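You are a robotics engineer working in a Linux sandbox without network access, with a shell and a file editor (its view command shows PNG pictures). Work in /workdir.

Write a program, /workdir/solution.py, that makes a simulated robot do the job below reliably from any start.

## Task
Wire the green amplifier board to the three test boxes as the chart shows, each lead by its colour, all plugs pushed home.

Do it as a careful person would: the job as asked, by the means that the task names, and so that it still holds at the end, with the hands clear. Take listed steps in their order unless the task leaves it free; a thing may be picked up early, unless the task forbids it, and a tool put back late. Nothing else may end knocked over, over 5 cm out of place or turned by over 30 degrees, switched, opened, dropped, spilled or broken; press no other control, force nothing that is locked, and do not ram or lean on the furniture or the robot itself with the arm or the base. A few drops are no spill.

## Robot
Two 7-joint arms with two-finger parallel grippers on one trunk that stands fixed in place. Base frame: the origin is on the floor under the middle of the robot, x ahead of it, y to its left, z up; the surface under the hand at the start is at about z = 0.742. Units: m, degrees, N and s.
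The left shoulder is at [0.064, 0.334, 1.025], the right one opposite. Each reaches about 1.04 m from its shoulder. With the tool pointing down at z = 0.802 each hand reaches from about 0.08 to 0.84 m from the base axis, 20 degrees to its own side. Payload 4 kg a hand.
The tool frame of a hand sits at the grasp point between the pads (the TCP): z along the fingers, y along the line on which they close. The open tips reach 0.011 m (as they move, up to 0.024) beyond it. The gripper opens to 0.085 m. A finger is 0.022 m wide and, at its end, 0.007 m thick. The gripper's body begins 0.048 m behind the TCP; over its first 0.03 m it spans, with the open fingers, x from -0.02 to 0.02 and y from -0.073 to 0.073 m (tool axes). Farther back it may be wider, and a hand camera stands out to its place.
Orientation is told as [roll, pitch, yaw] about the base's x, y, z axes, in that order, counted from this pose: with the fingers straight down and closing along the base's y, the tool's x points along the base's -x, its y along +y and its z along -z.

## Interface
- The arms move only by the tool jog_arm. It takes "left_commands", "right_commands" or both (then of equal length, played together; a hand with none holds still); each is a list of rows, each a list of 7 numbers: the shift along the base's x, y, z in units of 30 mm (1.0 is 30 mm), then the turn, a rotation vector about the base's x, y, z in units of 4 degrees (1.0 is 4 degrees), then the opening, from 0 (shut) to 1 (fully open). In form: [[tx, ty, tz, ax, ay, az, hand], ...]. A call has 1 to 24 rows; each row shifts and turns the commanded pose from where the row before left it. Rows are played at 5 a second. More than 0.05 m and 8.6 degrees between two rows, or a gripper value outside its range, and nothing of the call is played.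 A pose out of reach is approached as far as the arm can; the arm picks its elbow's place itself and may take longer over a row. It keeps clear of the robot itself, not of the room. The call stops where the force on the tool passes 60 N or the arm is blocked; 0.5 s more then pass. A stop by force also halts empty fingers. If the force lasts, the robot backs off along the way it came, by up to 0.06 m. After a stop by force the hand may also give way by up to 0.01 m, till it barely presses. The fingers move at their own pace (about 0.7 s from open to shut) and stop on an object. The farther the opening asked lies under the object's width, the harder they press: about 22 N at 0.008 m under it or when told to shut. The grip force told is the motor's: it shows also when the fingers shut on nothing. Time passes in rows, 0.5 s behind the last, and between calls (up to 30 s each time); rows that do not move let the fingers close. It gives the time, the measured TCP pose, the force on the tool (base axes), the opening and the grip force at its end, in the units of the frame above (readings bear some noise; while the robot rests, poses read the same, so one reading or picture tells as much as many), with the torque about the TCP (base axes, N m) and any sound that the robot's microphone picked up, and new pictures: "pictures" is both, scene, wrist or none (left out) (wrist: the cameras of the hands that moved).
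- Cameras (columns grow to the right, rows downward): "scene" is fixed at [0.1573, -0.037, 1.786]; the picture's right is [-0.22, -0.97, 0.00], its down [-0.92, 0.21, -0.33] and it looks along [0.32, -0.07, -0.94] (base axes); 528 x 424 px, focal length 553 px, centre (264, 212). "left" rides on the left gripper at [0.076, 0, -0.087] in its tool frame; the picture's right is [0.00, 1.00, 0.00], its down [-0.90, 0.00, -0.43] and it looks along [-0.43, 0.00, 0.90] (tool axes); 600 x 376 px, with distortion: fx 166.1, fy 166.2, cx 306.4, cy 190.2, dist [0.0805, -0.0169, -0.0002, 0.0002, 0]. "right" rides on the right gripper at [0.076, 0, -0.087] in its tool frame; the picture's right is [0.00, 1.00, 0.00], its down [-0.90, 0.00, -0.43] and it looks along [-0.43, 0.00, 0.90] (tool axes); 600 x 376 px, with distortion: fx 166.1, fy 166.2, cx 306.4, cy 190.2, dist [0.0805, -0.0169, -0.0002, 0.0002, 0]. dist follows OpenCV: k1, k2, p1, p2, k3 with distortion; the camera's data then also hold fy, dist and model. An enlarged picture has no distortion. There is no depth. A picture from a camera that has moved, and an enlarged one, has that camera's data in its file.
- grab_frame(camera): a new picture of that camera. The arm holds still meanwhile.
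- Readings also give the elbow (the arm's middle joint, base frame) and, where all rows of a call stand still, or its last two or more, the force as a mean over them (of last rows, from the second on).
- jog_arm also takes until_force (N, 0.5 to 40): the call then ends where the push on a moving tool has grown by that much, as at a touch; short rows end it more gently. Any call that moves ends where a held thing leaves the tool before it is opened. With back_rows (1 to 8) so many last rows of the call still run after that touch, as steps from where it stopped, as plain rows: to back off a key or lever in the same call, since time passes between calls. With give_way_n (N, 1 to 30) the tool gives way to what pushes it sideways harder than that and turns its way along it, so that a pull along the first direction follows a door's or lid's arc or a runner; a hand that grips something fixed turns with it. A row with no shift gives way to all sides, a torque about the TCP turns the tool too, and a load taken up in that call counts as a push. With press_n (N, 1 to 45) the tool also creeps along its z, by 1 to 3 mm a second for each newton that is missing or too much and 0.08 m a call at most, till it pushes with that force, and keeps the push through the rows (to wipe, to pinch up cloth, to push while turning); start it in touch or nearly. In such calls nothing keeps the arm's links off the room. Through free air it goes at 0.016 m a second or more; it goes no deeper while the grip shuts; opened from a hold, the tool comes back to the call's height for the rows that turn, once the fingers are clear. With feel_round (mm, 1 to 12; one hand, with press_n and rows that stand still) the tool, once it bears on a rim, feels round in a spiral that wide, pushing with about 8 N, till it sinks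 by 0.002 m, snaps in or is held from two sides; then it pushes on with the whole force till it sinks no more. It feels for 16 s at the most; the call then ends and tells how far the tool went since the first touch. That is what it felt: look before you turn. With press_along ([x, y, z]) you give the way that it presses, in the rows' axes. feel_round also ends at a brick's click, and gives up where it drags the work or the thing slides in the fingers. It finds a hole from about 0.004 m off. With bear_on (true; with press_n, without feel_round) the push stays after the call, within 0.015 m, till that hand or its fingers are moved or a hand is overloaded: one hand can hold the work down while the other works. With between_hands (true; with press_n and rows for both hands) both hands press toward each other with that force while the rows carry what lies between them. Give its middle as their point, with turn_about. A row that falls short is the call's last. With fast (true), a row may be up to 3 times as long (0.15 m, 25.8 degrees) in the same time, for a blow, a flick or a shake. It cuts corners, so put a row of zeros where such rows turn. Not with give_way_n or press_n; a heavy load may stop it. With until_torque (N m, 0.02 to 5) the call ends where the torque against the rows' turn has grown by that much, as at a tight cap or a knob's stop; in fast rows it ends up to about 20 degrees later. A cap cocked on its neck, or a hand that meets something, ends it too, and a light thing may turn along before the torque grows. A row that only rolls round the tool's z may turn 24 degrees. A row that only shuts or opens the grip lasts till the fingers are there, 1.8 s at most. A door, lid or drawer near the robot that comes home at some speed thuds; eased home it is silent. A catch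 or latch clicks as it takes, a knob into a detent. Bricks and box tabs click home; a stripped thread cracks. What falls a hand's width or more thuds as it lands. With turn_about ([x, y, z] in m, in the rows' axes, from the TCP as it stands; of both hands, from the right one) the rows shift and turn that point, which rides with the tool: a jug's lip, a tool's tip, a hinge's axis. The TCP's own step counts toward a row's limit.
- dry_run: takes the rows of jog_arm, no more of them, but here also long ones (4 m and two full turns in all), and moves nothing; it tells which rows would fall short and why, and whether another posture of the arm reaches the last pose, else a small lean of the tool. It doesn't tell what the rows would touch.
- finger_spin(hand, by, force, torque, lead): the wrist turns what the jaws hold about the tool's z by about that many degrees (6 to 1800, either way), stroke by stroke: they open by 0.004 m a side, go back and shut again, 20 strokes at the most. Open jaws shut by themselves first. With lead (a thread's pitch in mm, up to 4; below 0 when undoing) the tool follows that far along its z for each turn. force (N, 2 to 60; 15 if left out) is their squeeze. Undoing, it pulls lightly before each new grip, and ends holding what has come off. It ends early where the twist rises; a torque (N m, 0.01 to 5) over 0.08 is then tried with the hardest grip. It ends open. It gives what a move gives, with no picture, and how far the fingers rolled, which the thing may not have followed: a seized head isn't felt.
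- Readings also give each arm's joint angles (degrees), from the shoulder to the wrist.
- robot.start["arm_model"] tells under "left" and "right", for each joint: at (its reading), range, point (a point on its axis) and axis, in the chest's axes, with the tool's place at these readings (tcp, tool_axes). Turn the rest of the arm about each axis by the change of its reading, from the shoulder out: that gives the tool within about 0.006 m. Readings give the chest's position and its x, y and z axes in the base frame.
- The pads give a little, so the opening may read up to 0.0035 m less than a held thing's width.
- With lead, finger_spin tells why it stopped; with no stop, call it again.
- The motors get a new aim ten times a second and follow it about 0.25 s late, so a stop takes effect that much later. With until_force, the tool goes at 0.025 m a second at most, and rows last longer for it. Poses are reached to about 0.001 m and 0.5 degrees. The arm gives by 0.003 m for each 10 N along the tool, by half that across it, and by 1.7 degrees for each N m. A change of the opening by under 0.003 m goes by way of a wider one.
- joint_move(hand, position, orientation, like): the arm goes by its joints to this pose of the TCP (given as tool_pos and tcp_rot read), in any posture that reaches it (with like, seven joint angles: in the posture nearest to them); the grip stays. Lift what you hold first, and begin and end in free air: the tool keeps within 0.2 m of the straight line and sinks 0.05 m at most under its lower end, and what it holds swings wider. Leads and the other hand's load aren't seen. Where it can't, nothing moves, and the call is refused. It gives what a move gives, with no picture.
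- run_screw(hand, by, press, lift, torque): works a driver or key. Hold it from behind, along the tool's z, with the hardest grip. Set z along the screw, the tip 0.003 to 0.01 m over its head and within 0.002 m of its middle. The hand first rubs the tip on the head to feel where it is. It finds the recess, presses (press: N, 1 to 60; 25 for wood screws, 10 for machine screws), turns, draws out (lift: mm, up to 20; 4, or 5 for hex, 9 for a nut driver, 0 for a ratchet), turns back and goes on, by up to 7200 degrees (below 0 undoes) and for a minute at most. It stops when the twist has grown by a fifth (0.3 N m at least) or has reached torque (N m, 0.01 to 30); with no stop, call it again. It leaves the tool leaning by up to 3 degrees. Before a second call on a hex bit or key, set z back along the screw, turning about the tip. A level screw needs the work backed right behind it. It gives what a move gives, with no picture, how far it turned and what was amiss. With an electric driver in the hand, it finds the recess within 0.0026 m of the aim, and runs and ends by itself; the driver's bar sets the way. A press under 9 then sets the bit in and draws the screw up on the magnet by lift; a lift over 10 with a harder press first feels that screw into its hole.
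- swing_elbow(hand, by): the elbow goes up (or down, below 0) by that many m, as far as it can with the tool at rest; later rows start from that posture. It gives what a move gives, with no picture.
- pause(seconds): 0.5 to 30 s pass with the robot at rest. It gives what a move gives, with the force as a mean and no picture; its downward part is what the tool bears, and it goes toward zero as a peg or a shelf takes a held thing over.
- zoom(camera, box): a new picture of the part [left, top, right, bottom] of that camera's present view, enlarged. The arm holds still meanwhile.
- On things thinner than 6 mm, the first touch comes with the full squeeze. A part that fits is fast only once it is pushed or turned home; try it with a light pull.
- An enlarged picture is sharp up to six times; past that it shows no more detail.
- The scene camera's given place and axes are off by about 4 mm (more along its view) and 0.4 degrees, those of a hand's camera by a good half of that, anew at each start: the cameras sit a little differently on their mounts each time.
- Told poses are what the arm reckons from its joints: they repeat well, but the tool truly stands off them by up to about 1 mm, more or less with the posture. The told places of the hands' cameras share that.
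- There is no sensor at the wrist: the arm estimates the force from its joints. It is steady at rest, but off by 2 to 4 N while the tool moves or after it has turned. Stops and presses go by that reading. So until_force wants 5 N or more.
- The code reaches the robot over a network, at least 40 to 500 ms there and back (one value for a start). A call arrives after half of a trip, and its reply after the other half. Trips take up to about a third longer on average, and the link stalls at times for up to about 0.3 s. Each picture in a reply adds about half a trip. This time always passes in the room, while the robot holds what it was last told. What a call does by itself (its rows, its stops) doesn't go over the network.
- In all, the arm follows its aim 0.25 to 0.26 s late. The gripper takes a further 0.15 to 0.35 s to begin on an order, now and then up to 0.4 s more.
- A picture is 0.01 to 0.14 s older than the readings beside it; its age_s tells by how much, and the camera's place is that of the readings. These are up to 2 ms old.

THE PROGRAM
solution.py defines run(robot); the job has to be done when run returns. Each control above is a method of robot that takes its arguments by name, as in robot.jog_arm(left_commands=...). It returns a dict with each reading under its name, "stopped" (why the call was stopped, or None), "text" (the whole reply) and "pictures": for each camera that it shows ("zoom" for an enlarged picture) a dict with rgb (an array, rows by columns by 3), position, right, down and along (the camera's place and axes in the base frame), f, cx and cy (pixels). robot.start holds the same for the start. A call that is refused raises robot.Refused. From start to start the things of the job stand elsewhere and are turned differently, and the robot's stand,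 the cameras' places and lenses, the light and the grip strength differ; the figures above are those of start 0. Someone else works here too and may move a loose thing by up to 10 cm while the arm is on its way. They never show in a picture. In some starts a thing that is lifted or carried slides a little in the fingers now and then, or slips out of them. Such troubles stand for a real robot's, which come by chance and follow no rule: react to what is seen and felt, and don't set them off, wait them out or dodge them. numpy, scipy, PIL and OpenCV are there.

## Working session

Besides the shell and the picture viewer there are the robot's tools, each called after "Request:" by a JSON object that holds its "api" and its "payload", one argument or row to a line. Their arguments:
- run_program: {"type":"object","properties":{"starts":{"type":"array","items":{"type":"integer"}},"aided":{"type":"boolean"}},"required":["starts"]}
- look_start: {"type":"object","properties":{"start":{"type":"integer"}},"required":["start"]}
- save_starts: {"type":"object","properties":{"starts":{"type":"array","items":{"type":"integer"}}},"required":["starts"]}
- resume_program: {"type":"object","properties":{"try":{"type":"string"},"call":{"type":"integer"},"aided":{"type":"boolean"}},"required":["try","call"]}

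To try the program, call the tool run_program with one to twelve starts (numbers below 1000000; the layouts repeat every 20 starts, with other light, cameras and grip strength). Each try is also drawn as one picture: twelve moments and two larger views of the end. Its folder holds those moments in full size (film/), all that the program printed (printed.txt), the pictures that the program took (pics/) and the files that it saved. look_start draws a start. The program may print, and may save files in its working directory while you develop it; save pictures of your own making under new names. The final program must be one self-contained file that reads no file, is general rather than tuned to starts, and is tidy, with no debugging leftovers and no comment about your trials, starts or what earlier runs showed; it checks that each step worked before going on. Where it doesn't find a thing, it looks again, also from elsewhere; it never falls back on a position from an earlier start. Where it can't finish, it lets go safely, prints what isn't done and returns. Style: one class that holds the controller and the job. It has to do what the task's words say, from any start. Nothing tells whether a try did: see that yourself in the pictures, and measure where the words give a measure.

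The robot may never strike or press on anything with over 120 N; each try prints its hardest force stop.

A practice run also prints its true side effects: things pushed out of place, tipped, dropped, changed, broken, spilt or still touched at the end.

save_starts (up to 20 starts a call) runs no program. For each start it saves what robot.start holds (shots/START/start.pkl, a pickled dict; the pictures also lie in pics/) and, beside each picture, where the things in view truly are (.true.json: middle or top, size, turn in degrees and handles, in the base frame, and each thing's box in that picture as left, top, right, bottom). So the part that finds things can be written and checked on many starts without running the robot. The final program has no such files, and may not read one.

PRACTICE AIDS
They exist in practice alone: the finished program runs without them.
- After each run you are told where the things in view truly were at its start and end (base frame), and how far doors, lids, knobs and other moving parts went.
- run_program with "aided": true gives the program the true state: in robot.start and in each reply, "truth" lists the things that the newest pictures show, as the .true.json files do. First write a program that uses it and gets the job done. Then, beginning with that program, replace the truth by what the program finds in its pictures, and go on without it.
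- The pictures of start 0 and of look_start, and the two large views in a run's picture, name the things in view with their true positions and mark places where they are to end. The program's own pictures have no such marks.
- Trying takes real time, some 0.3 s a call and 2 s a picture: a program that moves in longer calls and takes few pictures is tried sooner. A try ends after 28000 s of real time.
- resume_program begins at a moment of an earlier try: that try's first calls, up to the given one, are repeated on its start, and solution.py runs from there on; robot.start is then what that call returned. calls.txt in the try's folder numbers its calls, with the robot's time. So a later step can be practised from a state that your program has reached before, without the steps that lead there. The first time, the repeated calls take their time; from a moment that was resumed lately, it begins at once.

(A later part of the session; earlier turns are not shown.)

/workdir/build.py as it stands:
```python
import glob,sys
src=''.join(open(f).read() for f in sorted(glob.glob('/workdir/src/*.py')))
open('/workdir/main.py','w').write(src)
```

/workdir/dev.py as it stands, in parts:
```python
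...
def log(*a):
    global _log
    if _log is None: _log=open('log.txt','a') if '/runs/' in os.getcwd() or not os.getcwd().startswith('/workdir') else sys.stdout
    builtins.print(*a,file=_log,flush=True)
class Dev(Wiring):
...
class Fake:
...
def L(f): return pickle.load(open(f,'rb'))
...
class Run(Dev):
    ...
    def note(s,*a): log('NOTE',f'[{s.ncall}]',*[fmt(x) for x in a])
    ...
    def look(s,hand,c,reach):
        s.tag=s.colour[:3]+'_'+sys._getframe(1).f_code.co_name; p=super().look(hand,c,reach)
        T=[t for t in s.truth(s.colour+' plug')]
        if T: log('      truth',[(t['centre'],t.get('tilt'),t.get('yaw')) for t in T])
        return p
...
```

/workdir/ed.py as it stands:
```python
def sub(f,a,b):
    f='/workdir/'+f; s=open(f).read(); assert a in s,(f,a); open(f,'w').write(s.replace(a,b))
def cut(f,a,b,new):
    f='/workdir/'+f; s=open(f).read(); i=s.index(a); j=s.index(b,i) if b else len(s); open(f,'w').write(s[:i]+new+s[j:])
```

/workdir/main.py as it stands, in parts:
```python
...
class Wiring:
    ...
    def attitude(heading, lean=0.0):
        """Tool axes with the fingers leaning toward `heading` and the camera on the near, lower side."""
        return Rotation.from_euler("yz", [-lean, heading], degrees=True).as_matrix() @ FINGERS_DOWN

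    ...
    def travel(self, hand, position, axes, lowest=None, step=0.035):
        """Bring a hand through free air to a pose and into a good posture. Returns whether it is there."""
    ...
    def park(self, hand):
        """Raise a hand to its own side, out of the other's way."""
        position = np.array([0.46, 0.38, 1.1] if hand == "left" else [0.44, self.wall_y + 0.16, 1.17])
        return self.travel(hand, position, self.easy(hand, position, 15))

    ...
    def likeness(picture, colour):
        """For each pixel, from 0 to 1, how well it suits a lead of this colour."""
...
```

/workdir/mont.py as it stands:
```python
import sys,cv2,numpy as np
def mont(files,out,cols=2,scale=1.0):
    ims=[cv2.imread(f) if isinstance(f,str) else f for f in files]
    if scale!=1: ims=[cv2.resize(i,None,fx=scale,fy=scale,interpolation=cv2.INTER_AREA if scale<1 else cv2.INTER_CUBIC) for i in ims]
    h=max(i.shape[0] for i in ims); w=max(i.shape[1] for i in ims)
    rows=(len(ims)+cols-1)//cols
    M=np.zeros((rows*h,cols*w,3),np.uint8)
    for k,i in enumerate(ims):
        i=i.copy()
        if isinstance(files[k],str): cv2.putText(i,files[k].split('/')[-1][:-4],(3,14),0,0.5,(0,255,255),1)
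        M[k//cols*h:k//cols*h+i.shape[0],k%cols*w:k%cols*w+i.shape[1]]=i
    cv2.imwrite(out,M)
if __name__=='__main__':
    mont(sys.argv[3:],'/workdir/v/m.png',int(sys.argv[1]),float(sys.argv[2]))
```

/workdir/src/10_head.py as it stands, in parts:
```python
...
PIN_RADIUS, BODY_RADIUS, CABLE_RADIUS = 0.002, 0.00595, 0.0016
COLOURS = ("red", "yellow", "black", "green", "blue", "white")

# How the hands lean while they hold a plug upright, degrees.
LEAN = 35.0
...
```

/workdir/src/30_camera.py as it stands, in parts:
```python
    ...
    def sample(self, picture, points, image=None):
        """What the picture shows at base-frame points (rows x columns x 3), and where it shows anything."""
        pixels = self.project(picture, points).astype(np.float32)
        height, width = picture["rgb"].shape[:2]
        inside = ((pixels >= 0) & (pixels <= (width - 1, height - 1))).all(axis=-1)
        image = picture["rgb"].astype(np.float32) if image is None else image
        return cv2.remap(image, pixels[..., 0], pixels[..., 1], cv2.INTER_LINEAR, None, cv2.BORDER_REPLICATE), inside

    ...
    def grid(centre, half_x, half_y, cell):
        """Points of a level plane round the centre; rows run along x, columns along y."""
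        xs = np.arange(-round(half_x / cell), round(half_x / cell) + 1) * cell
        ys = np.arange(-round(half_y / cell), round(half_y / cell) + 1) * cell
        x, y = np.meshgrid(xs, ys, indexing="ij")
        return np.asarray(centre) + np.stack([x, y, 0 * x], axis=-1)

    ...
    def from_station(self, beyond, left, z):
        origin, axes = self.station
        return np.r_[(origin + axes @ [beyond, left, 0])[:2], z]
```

Request:
{"api": "resume_program", "payload": {
  "try": "012_start13",
  "call": 96
}}

```text
start 13: the program ran to its end; ended at 215 s after 18 calls; force stops 0; side effects: rig red lead a is still touched; picture: runs/016_start13/film.png
truly, at the start (base frame, m): red test lead middle [0.497, -0.221, 0.744]; red plug middle [0.402, -0.197, 0.747], turned 93.0 degrees; red plug middle [0.404, -0.233, 0.747], turned 93.0 degrees; black test lead middle [0.707, 0.22, 0.744]; black plug middle [0.619, 0.26, 0.747], turned 76.0 degrees; black plug middle [0.611, 0.225, 0.747], turned 76.0 degrees; yellow test lead middle [0.516, -0.373, 0.75]; yellow plug middle [0.428, -0.337, 0.747], turned 79.0 degrees; yellow plug middle [0.421, -0.372, 0.747], turned 79.0 degrees; green test lead middle [0.487, 0.088, 0.744]; green plug middle [0.392, 0.102, 0.747], turned 92.0 degrees; green plug middle [0.393, 0.066, 0.747], turned 92.0 degrees; blue test lead middle [0.563, 0.151, 0.744]; blue plug middle [0.494, 0.218, 0.747], turned 56.0 degrees; blue plug middle [0.474, 0.188, 0.747], turned 56.0 degrees; white test lead middle [0.621, -0.356, 0.744]
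truly, at the end (base frame, m): red test lead middle [0.56, 0.034, 0.867]; red plug middle [0.547, -0.02, 0.819], turned -17.0 degrees; red plug middle [0.62, 0.041, 0.816], turned -123.0 degrees; black test lead middle [0.707, 0.22, 0.744]; black plug middle [0.619, 0.26, 0.747], turned 76.0 degrees; black plug middle [0.611, 0.225, 0.747], turned 76.0 degrees; yellow test lead middle [0.516, -0.373, 0.75]; yellow plug middle [0.428, -0.337, 0.747], turned 79.0 degrees; yellow plug middle [0.421, -0.372, 0.747], turned 79.0 degrees; green test lead middle [0.487, 0.088, 0.744]; green plug middle [0.392, 0.102, 0.747], turned 92.0 degrees; green plug middle [0.393, 0.066, 0.747], turned 92.0 degrees; blue test lead middle [0.563, 0.151, 0.744]; blue plug middle [0.494, 0.218, 0.747], turned 56.0 degrees; blue plug middle [0.474, 0.188, 0.747], turned 56.0 degrees; white test lead middle [0.621, -0.356, 0.744]
```

```bash
cd /workdir && for r in 015 016; do cut -c1-110 runs/${r}_start13/log.txt | grep -v "pic\|truth" | awk '{print $7,$12,$13,$14}' | tr '\n' ' '; echo; done; python3 mont.py 4 0.55 runs/015_start13/p*.png runs/016_start13/p*.png
```

```text
0.8373] [-4.3, -0.8, 13.3] 0.8373] [-2.6, 0.6, 9.0] 0.8373] [-1.2, 1.5, 4.8] 0.8374] [0.4, 2.3, 0.8] 0.8374] [2.0, 3.4, -2.1] 0.8375] [2.5, 3.1, -2.2] 0.845] [-3.1, -0.9, -2.9] 0.8476] [0.2, -0.7, -1.4] 0.8501] [0.1, -1.0, -2.1] 0.853] [-0.3, -0.8, -2.2] 0.856] [0.2, -1.0, -1.8] 0.859] [0.2, -1.1, -1.8] 0.862] [0.1, -0.2, -1.3] 0.865] [0.3, -0.1, -1.0] 
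0.8082] [-1.8, 1.6, 13.4] 0.8083] [-0.3, 1.2, 8.3] 0.8083] [2.4, 0.5, 2.8] 0.8083] [3.8, -0.5, -2.4] 0.8084] [5.5, -2.0, -7.1] 0.8103] [3.3, -1.7, -6.6] 0.8172] [0.7, 0.8, -3.6] 0.8213] [1.2, 0.7, -0.4]     0.823] [-0.3, 1.1, -0.4] 0.8261] [-0.2, 1.1, 0.0] 0.8294] [0.2, 1.6, 0.3] 0.832] [-0.3, 0.7, 1.0] 0.8352] [-0.3, 0.7, -0.3] 0.8386] [-0.1, 0.4, -0.2] 
```

View /workdir/v/m.png

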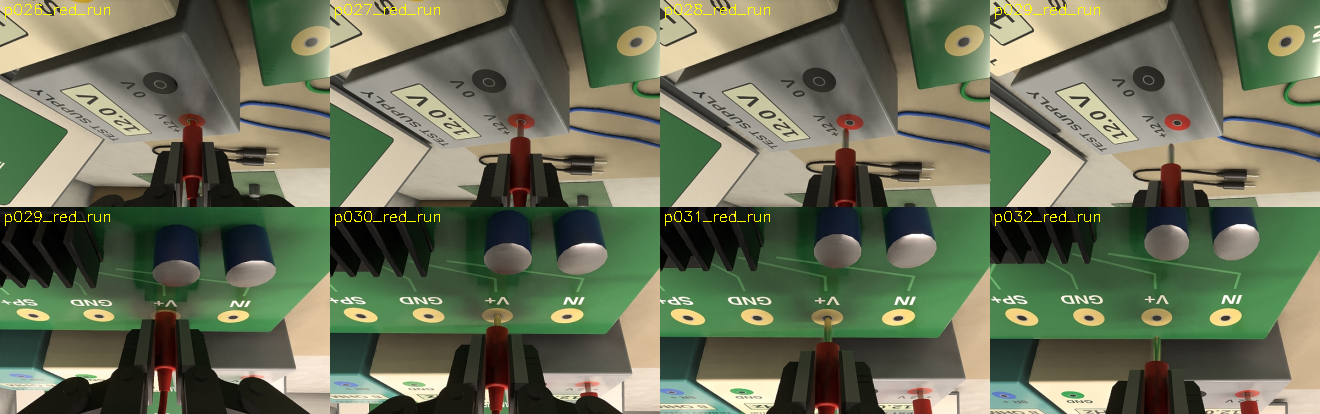

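```bash
cd /workdir && ls runs/009*/p*chart*.png runs/010*/p*chart*.png | tr '\n' ' '; python3 mont.py 3 0.7 $(ls runs/009*/p*chart*.png runs/010*/p*chart*.png | awk 'NR%2==1' | head -6)
```

```text
runs/009_start0/p002_chart.png runs/009_start2/p003_chart.png runs/009_start3/p002_chart.png runs/009_start5/p002_chart.png runs/009_start7/p002_chart.png runs/009_start8/p002_chart.png runs/010_start12/p002_chart.png runs/010_start13/p002_chart.png runs/010_start14/p002_chart.png runs/010_start17/p002_chart.png runs/010_start18/p002_chart.png runs/010_start19/p002_chart.png runs/010_start21/p002_chart.png runs/010_start9/p002_chart.png 
```

View /workdir/v/m.png

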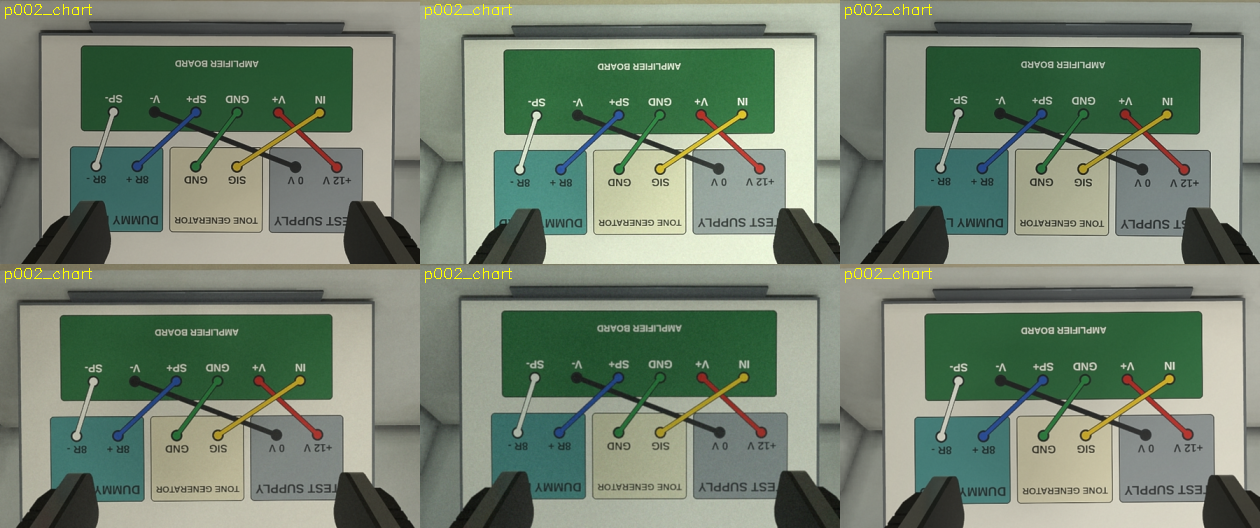

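```bash
cd /workdir && cat > src/45_chart.py <<'E'
    # ------------------------------------------------------------------ reading the chart

    def wiring_in_view(self, picture):
        """The leads that a picture of the chart shows, as (colour, board index, box index), or None."""
        green = cv2.morphologyEx((self.likeness(picture, "green") > 0.5).astype(np.uint8), cv2.MORPH_OPEN, np.ones((9, 9)))
        contours = cv2.findContours(green, cv2.RETR_EXTERNAL, cv2.CHAIN_APPROX_NONE)[0]
        for contour in sorted(contours, key=cv2.contourArea, reverse=True)[:2]:
            edge = contour[:, 0].astype(np.float32)
            corners = np.float32([edge[np.argmax(edge @ way)] for way in ((1, -1), (-1, -1), (-1, 1), (1, 1))])
            warp = cv2.getPerspectiveTransform(np.float32([(-0.5, 0), (0.5, 0), (0.5, 1), (-0.5, 1)]), corners)
            image = cv2.medianBlur(picture["rgb"], 3).astype(np.float32) + 6

            def tones(places):
                pixels = cv2.perspectiveTransform(np.float32([places]), warp)
                return np.log(cv2.remap(image, pixels, None, cv2.INTER_LINEAR, None, cv2.BORDER_REPLICATE)[0])

            paper = np.median(tones([(u, v) for u in (-0.54, 0.54) for v in (0.2, 0.5, 0.8)]), axis=0)

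            def unlikeness(places):
                errors = (tones(places) - paper)[:, None] - np.log(CHART_INKS)
                return np.linalg.norm(errors - 0.4 * errors.mean(axis=2, keepdims=True), axis=2)

            board = np.array([((i - 2.5) * 0.153, 0.78) for i in range(6)])
            boxes = np.array([((i // 2 - 1) * 0.368 + (i % 2 - 0.5) * 0.153, 1.42) for i in range(6)])
            ends = list(zip(*(linear_sum_assignment(unlikeness(dots).T)[1] for dots in (board, boxes))))
            drawn = [np.mean(unlikeness(np.linspace(board[start], boxes[end], 30)).argmin(axis=1) == ink)
                     for ink, (start, end) in enumerate(ends)]
            self.note("chart", drawn, np.exp(tones(boxes) - paper).round(2).tolist())
            if min(drawn) > 0.5:
                return [(colour, int(start), int(end)) for colour, (start, end) in zip(COLOURS, ends)]
        return None

    def read_chart(self):
        """Look at the chart that stands behind the boxes; returns its leads from left to right, or None."""
        self.park("right")
        for beyond, left, height, widen in ((0.08, 0.02, 0.3, 1), (0.05, 0.06, 0.33, 1.3), (0.06, -0.03, 0.27, 1.3), (0, 0, 0.33, 1.7)):
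            if self.travel("left", self.from_station(beyond, left, self.table_z + height), self.attitude(0, LEAN)):
                picture = self.look("left", self.from_station(0.315, 0, self.table_z + 0.1), widen * np.array([0.045, 0.2, 0.085]))
                leads = self.wiring_in_view(picture)
                if leads:
                    return sorted(leads, key=lambda lead: lead[2])
        return None

E
python3 - <<'E'
from ed import *
sub('src/10_head.py','''COLOURS = ("red", "yellow", "black", "green", "blue", "white")
''','''
# The leads' colours, and how bright their lines on the chart are against its paper (red, green, blue).
COLOURS = ("red", "yellow", "black", "green", "blue", "white")
CHART_INKS = np.array([(0.85, 0.25, 0.22), (0.97, 0.82, 0.27), (0.22, 0.22, 0.22),
                       (0.25, 0.58, 0.32), (0.25, 0.38, 0.78), (1.0, 1.0, 1.0)])
''')
E
python3 build.py; cat > t_chart.py <<'E'
from dev import *
import glob
w=Run(Fake(0)); w.note=lambda *a: print('   ',np.round(a[1],2), a[2] if '13' in f or '18' in f else '')
for f in sorted(glob.glob('runs/0*/p*chart.pkl')):
    print(f,w.wiring_in_view(L(f))==[('red',1,0),('yellow',0,2),('black',4,1),('green',2,3),('blue',3,4),('white',5,5)])
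E
python3 t_chart.py
```

```text
    [0.93 0.43 0.17 0.57 0.93 0.37] 
    [0. 0. 0. 0. 0. 1.] 
runs/006_start1/p005_chart.pkl False
    [0.97 0.77 0.9  0.7  1.   1.  ] 
runs/009_start0/p002_chart.pkl True
    [0.97 1.   0.9  1.   1.   1.  ] 
runs/009_start2/p003_chart.pkl True
    [0.97 0.73 0.9  0.47 0.97 1.  ] 
    [0. 0. 0. 0. 0. 1.] 
runs/009_start3/p002_chart.pkl False
    [0.97 0.83 0.93 0.83 1.   1.  ] 
runs/009_start5/p002_chart.pkl True
    [0.97 0.83 0.9  1.   1.   1.  ] 
runs/009_start7/p002_chart.pkl True
    [0.93 1.   0.9  1.   1.   1.  ] 
runs/009_start8/p002_chart.pkl True
    [0.97 1.   0.9  1.   1.   1.  ] 
runs/010_start12/p002_chart.pkl True
    [0.97 0.8  0.93 0.97 1.   1.  ] [[0.9200000166893005, 0.30000001192092896, 0.28999999165534973], [0.25999999046325684, 0.27000001072883606, 0.2800000011920929], [1.0, 0.8600000143051147, 0.30000001192092896], [0.27000001072883606, 0.6299999952316284, 0.38999998569488525], [0.25, 0.41999998688697815, 0.7900000214576721], [1.0199999809265137, 1.0299999713897705, 1.0499999523162842]]
runs/010_start13/p002_chart.pkl True
    [0.93 0.57 0.9  0.43 0.9  1.  ] 
    [0. 0. 0. 0. 0. 1.] 
runs/010_start14/p002_chart.pkl False
    [0.97 1.   0.9  1.   1.   1.  ] 
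runs/010_start17/p002_chart.pkl True
    [0.93 1.   0.9  1.   1.   1.  ] [[0.9100000262260437, 0.3100000023841858, 0.28999999165534973], [0.25999999046325684, 0.27000001072883606, 0.28999999165534973], [0.9800000190734863, 0.8399999737739563, 0.25], [0.25, 0.6200000047683716, 0.36000001430511475], [0.23000000417232513, 0.4099999964237213, 0.8199999928474426], [1.0, 1.0099999904632568, 1.0199999809265137]]
runs/010_start18/p002_chart.pkl True
    [0.97 0.97 0.93 1.   1.   1.  ] 
runs/010_start19/p002_chart.pkl True
    [0.97 0.87 0.9  1.   1.   1.  ] 
runs/010_start21/p002_chart.pkl True
    [0.97 0.83 0.9  1.   1.   1.  ] 
runs/010_start9/p002_chart.pkl True
```

```bash
cd /workdir && python3 - <<'E'
from ed import *
sub('src/45_chart.py','''            drawn = [np.mean(unlikeness(np.linspace(board[start], boxes[end], 30)).argmin(axis=1) == ink)
                     for ink, (start, end) in enumerate(ends)]
            self.note("chart", drawn, np.exp(tones(boxes) - paper).round(2).tolist())
            if min(drawn) > 0.5:''','''            drawn = [np.any([unlikeness(np.linspace(board[start], boxes[end], 30) + (aside, 0)).argmin(axis=1) == ink
                             for aside in (-0.008, -0.004, 0, 0.004, 0.008)], axis=0).mean()
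                     for ink, (start, end) in enumerate(ends)]
            self.note("chart", drawn)
            if min(drawn) > 0.6:''')
sub('src/10_head.py','''[(0.85, 0.25, 0.22), (0.97, 0.82, 0.27), (0.22, 0.22, 0.22),
                       (0.25, 0.58, 0.32), (0.25, 0.38, 0.78), (1.0, 1.0, 1.0)]''','''[(0.91, 0.3, 0.29), (0.99, 0.85, 0.28), (0.26, 0.27, 0.28),
                       (0.26, 0.62, 0.37), (0.24, 0.41, 0.8), (1.0, 1.0, 1.0)]''')
sub('t_chart.py',", a[2] if '13' in f or '18' in f else '')",",end='')")
E
python3 build.py; python3 t_chart.py
```

```text
    [0.97 0.83 0.23 1.   1.   0.4 ]    [0. 0. 0. 0. 0. 1.]runs/006_start1/p005_chart.pkl False
    [0.97 1.   0.97 1.   1.   1.  ]runs/009_start0/p002_chart.pkl True
    [0.97 1.   0.93 1.   1.   1.  ]runs/009_start2/p003_chart.pkl True
    [0.97 1.   0.97 1.   1.   1.  ]runs/009_start3/p002_chart.pkl True
    [0.97 1.   0.97 1.   1.   1.  ]runs/009_start5/p002_chart.pkl True
    [0.97 1.   0.97 1.   1.   1.  ]runs/009_start7/p002_chart.pkl True
    [0.97 1.   0.93 1.   1.   1.  ]runs/009_start8/p002_chart.pkl True
    [0.97 1.   0.97 1.   1.   1.  ]runs/010_start12/p002_chart.pkl True
    [0.97 1.   0.97 1.   1.   1.  ]runs/010_start13/p002_chart.pkl True
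    [0.97 1.   0.97 1.   1.   1.  ]runs/010_start14/p002_chart.pkl True
    [0.97 1.   0.93 1.   1.   1.  ]runs/010_start17/p002_chart.pkl True
    [0.97 1.   0.93 1.   1.   1.  ]runs/010_start18/p002_chart.pkl True
    [0.97 1.   0.97 1.   1.   1.  ]runs/010_start19/p002_chart.pkl True
    [0.97 1.   0.93 1.   1.   1.  ]runs/010_start21/p002_chart.pkl True
    [0.97 1.   0.93 1.   1.   1.  ]runs/010_start9/p002_chart.pkl True
```

```bash
cd /workdir && python3 - <<'E'
from dev import *
import glob
w=Dev(Fake(13)); w.__dict__.update(L(sorted(glob.glob('runs/012_start13/state*.pk'))[0]))
p=L('runs/012_start13/p004__survey.pkl')
ims=[]
for z in(0.777,0.797):
    im=w.sample(p,w.grid(w.from_station(0.03,0,z),0.16,0.2,0.0007))[0].astype(np.uint8)[::-1,::-1,::-1].copy()
    for b in np.arange(-0.12,0.19,0.02):
        r=int((0.19-b)/0.0007); cv2.line(im,(0,r),(8,r),(0,255,255)); cv2.putText(im,f'{b:.2f}',(10,r+4),0,0.35,(0,255,255))
    for b in np.arange(-0.16,0.17,0.04):
        r=int((0.2-b)/0.0007); cv2.line(im,(r,0),(r,8),(0,255,255)); cv2.putText(im,f'{b:.2f}',(r-12,20),0,0.35,(0,255,255))
    ims.append(im)
cv2.imwrite('v/m.png',np.hstack(ims))
E
```

```text
(no output)
```

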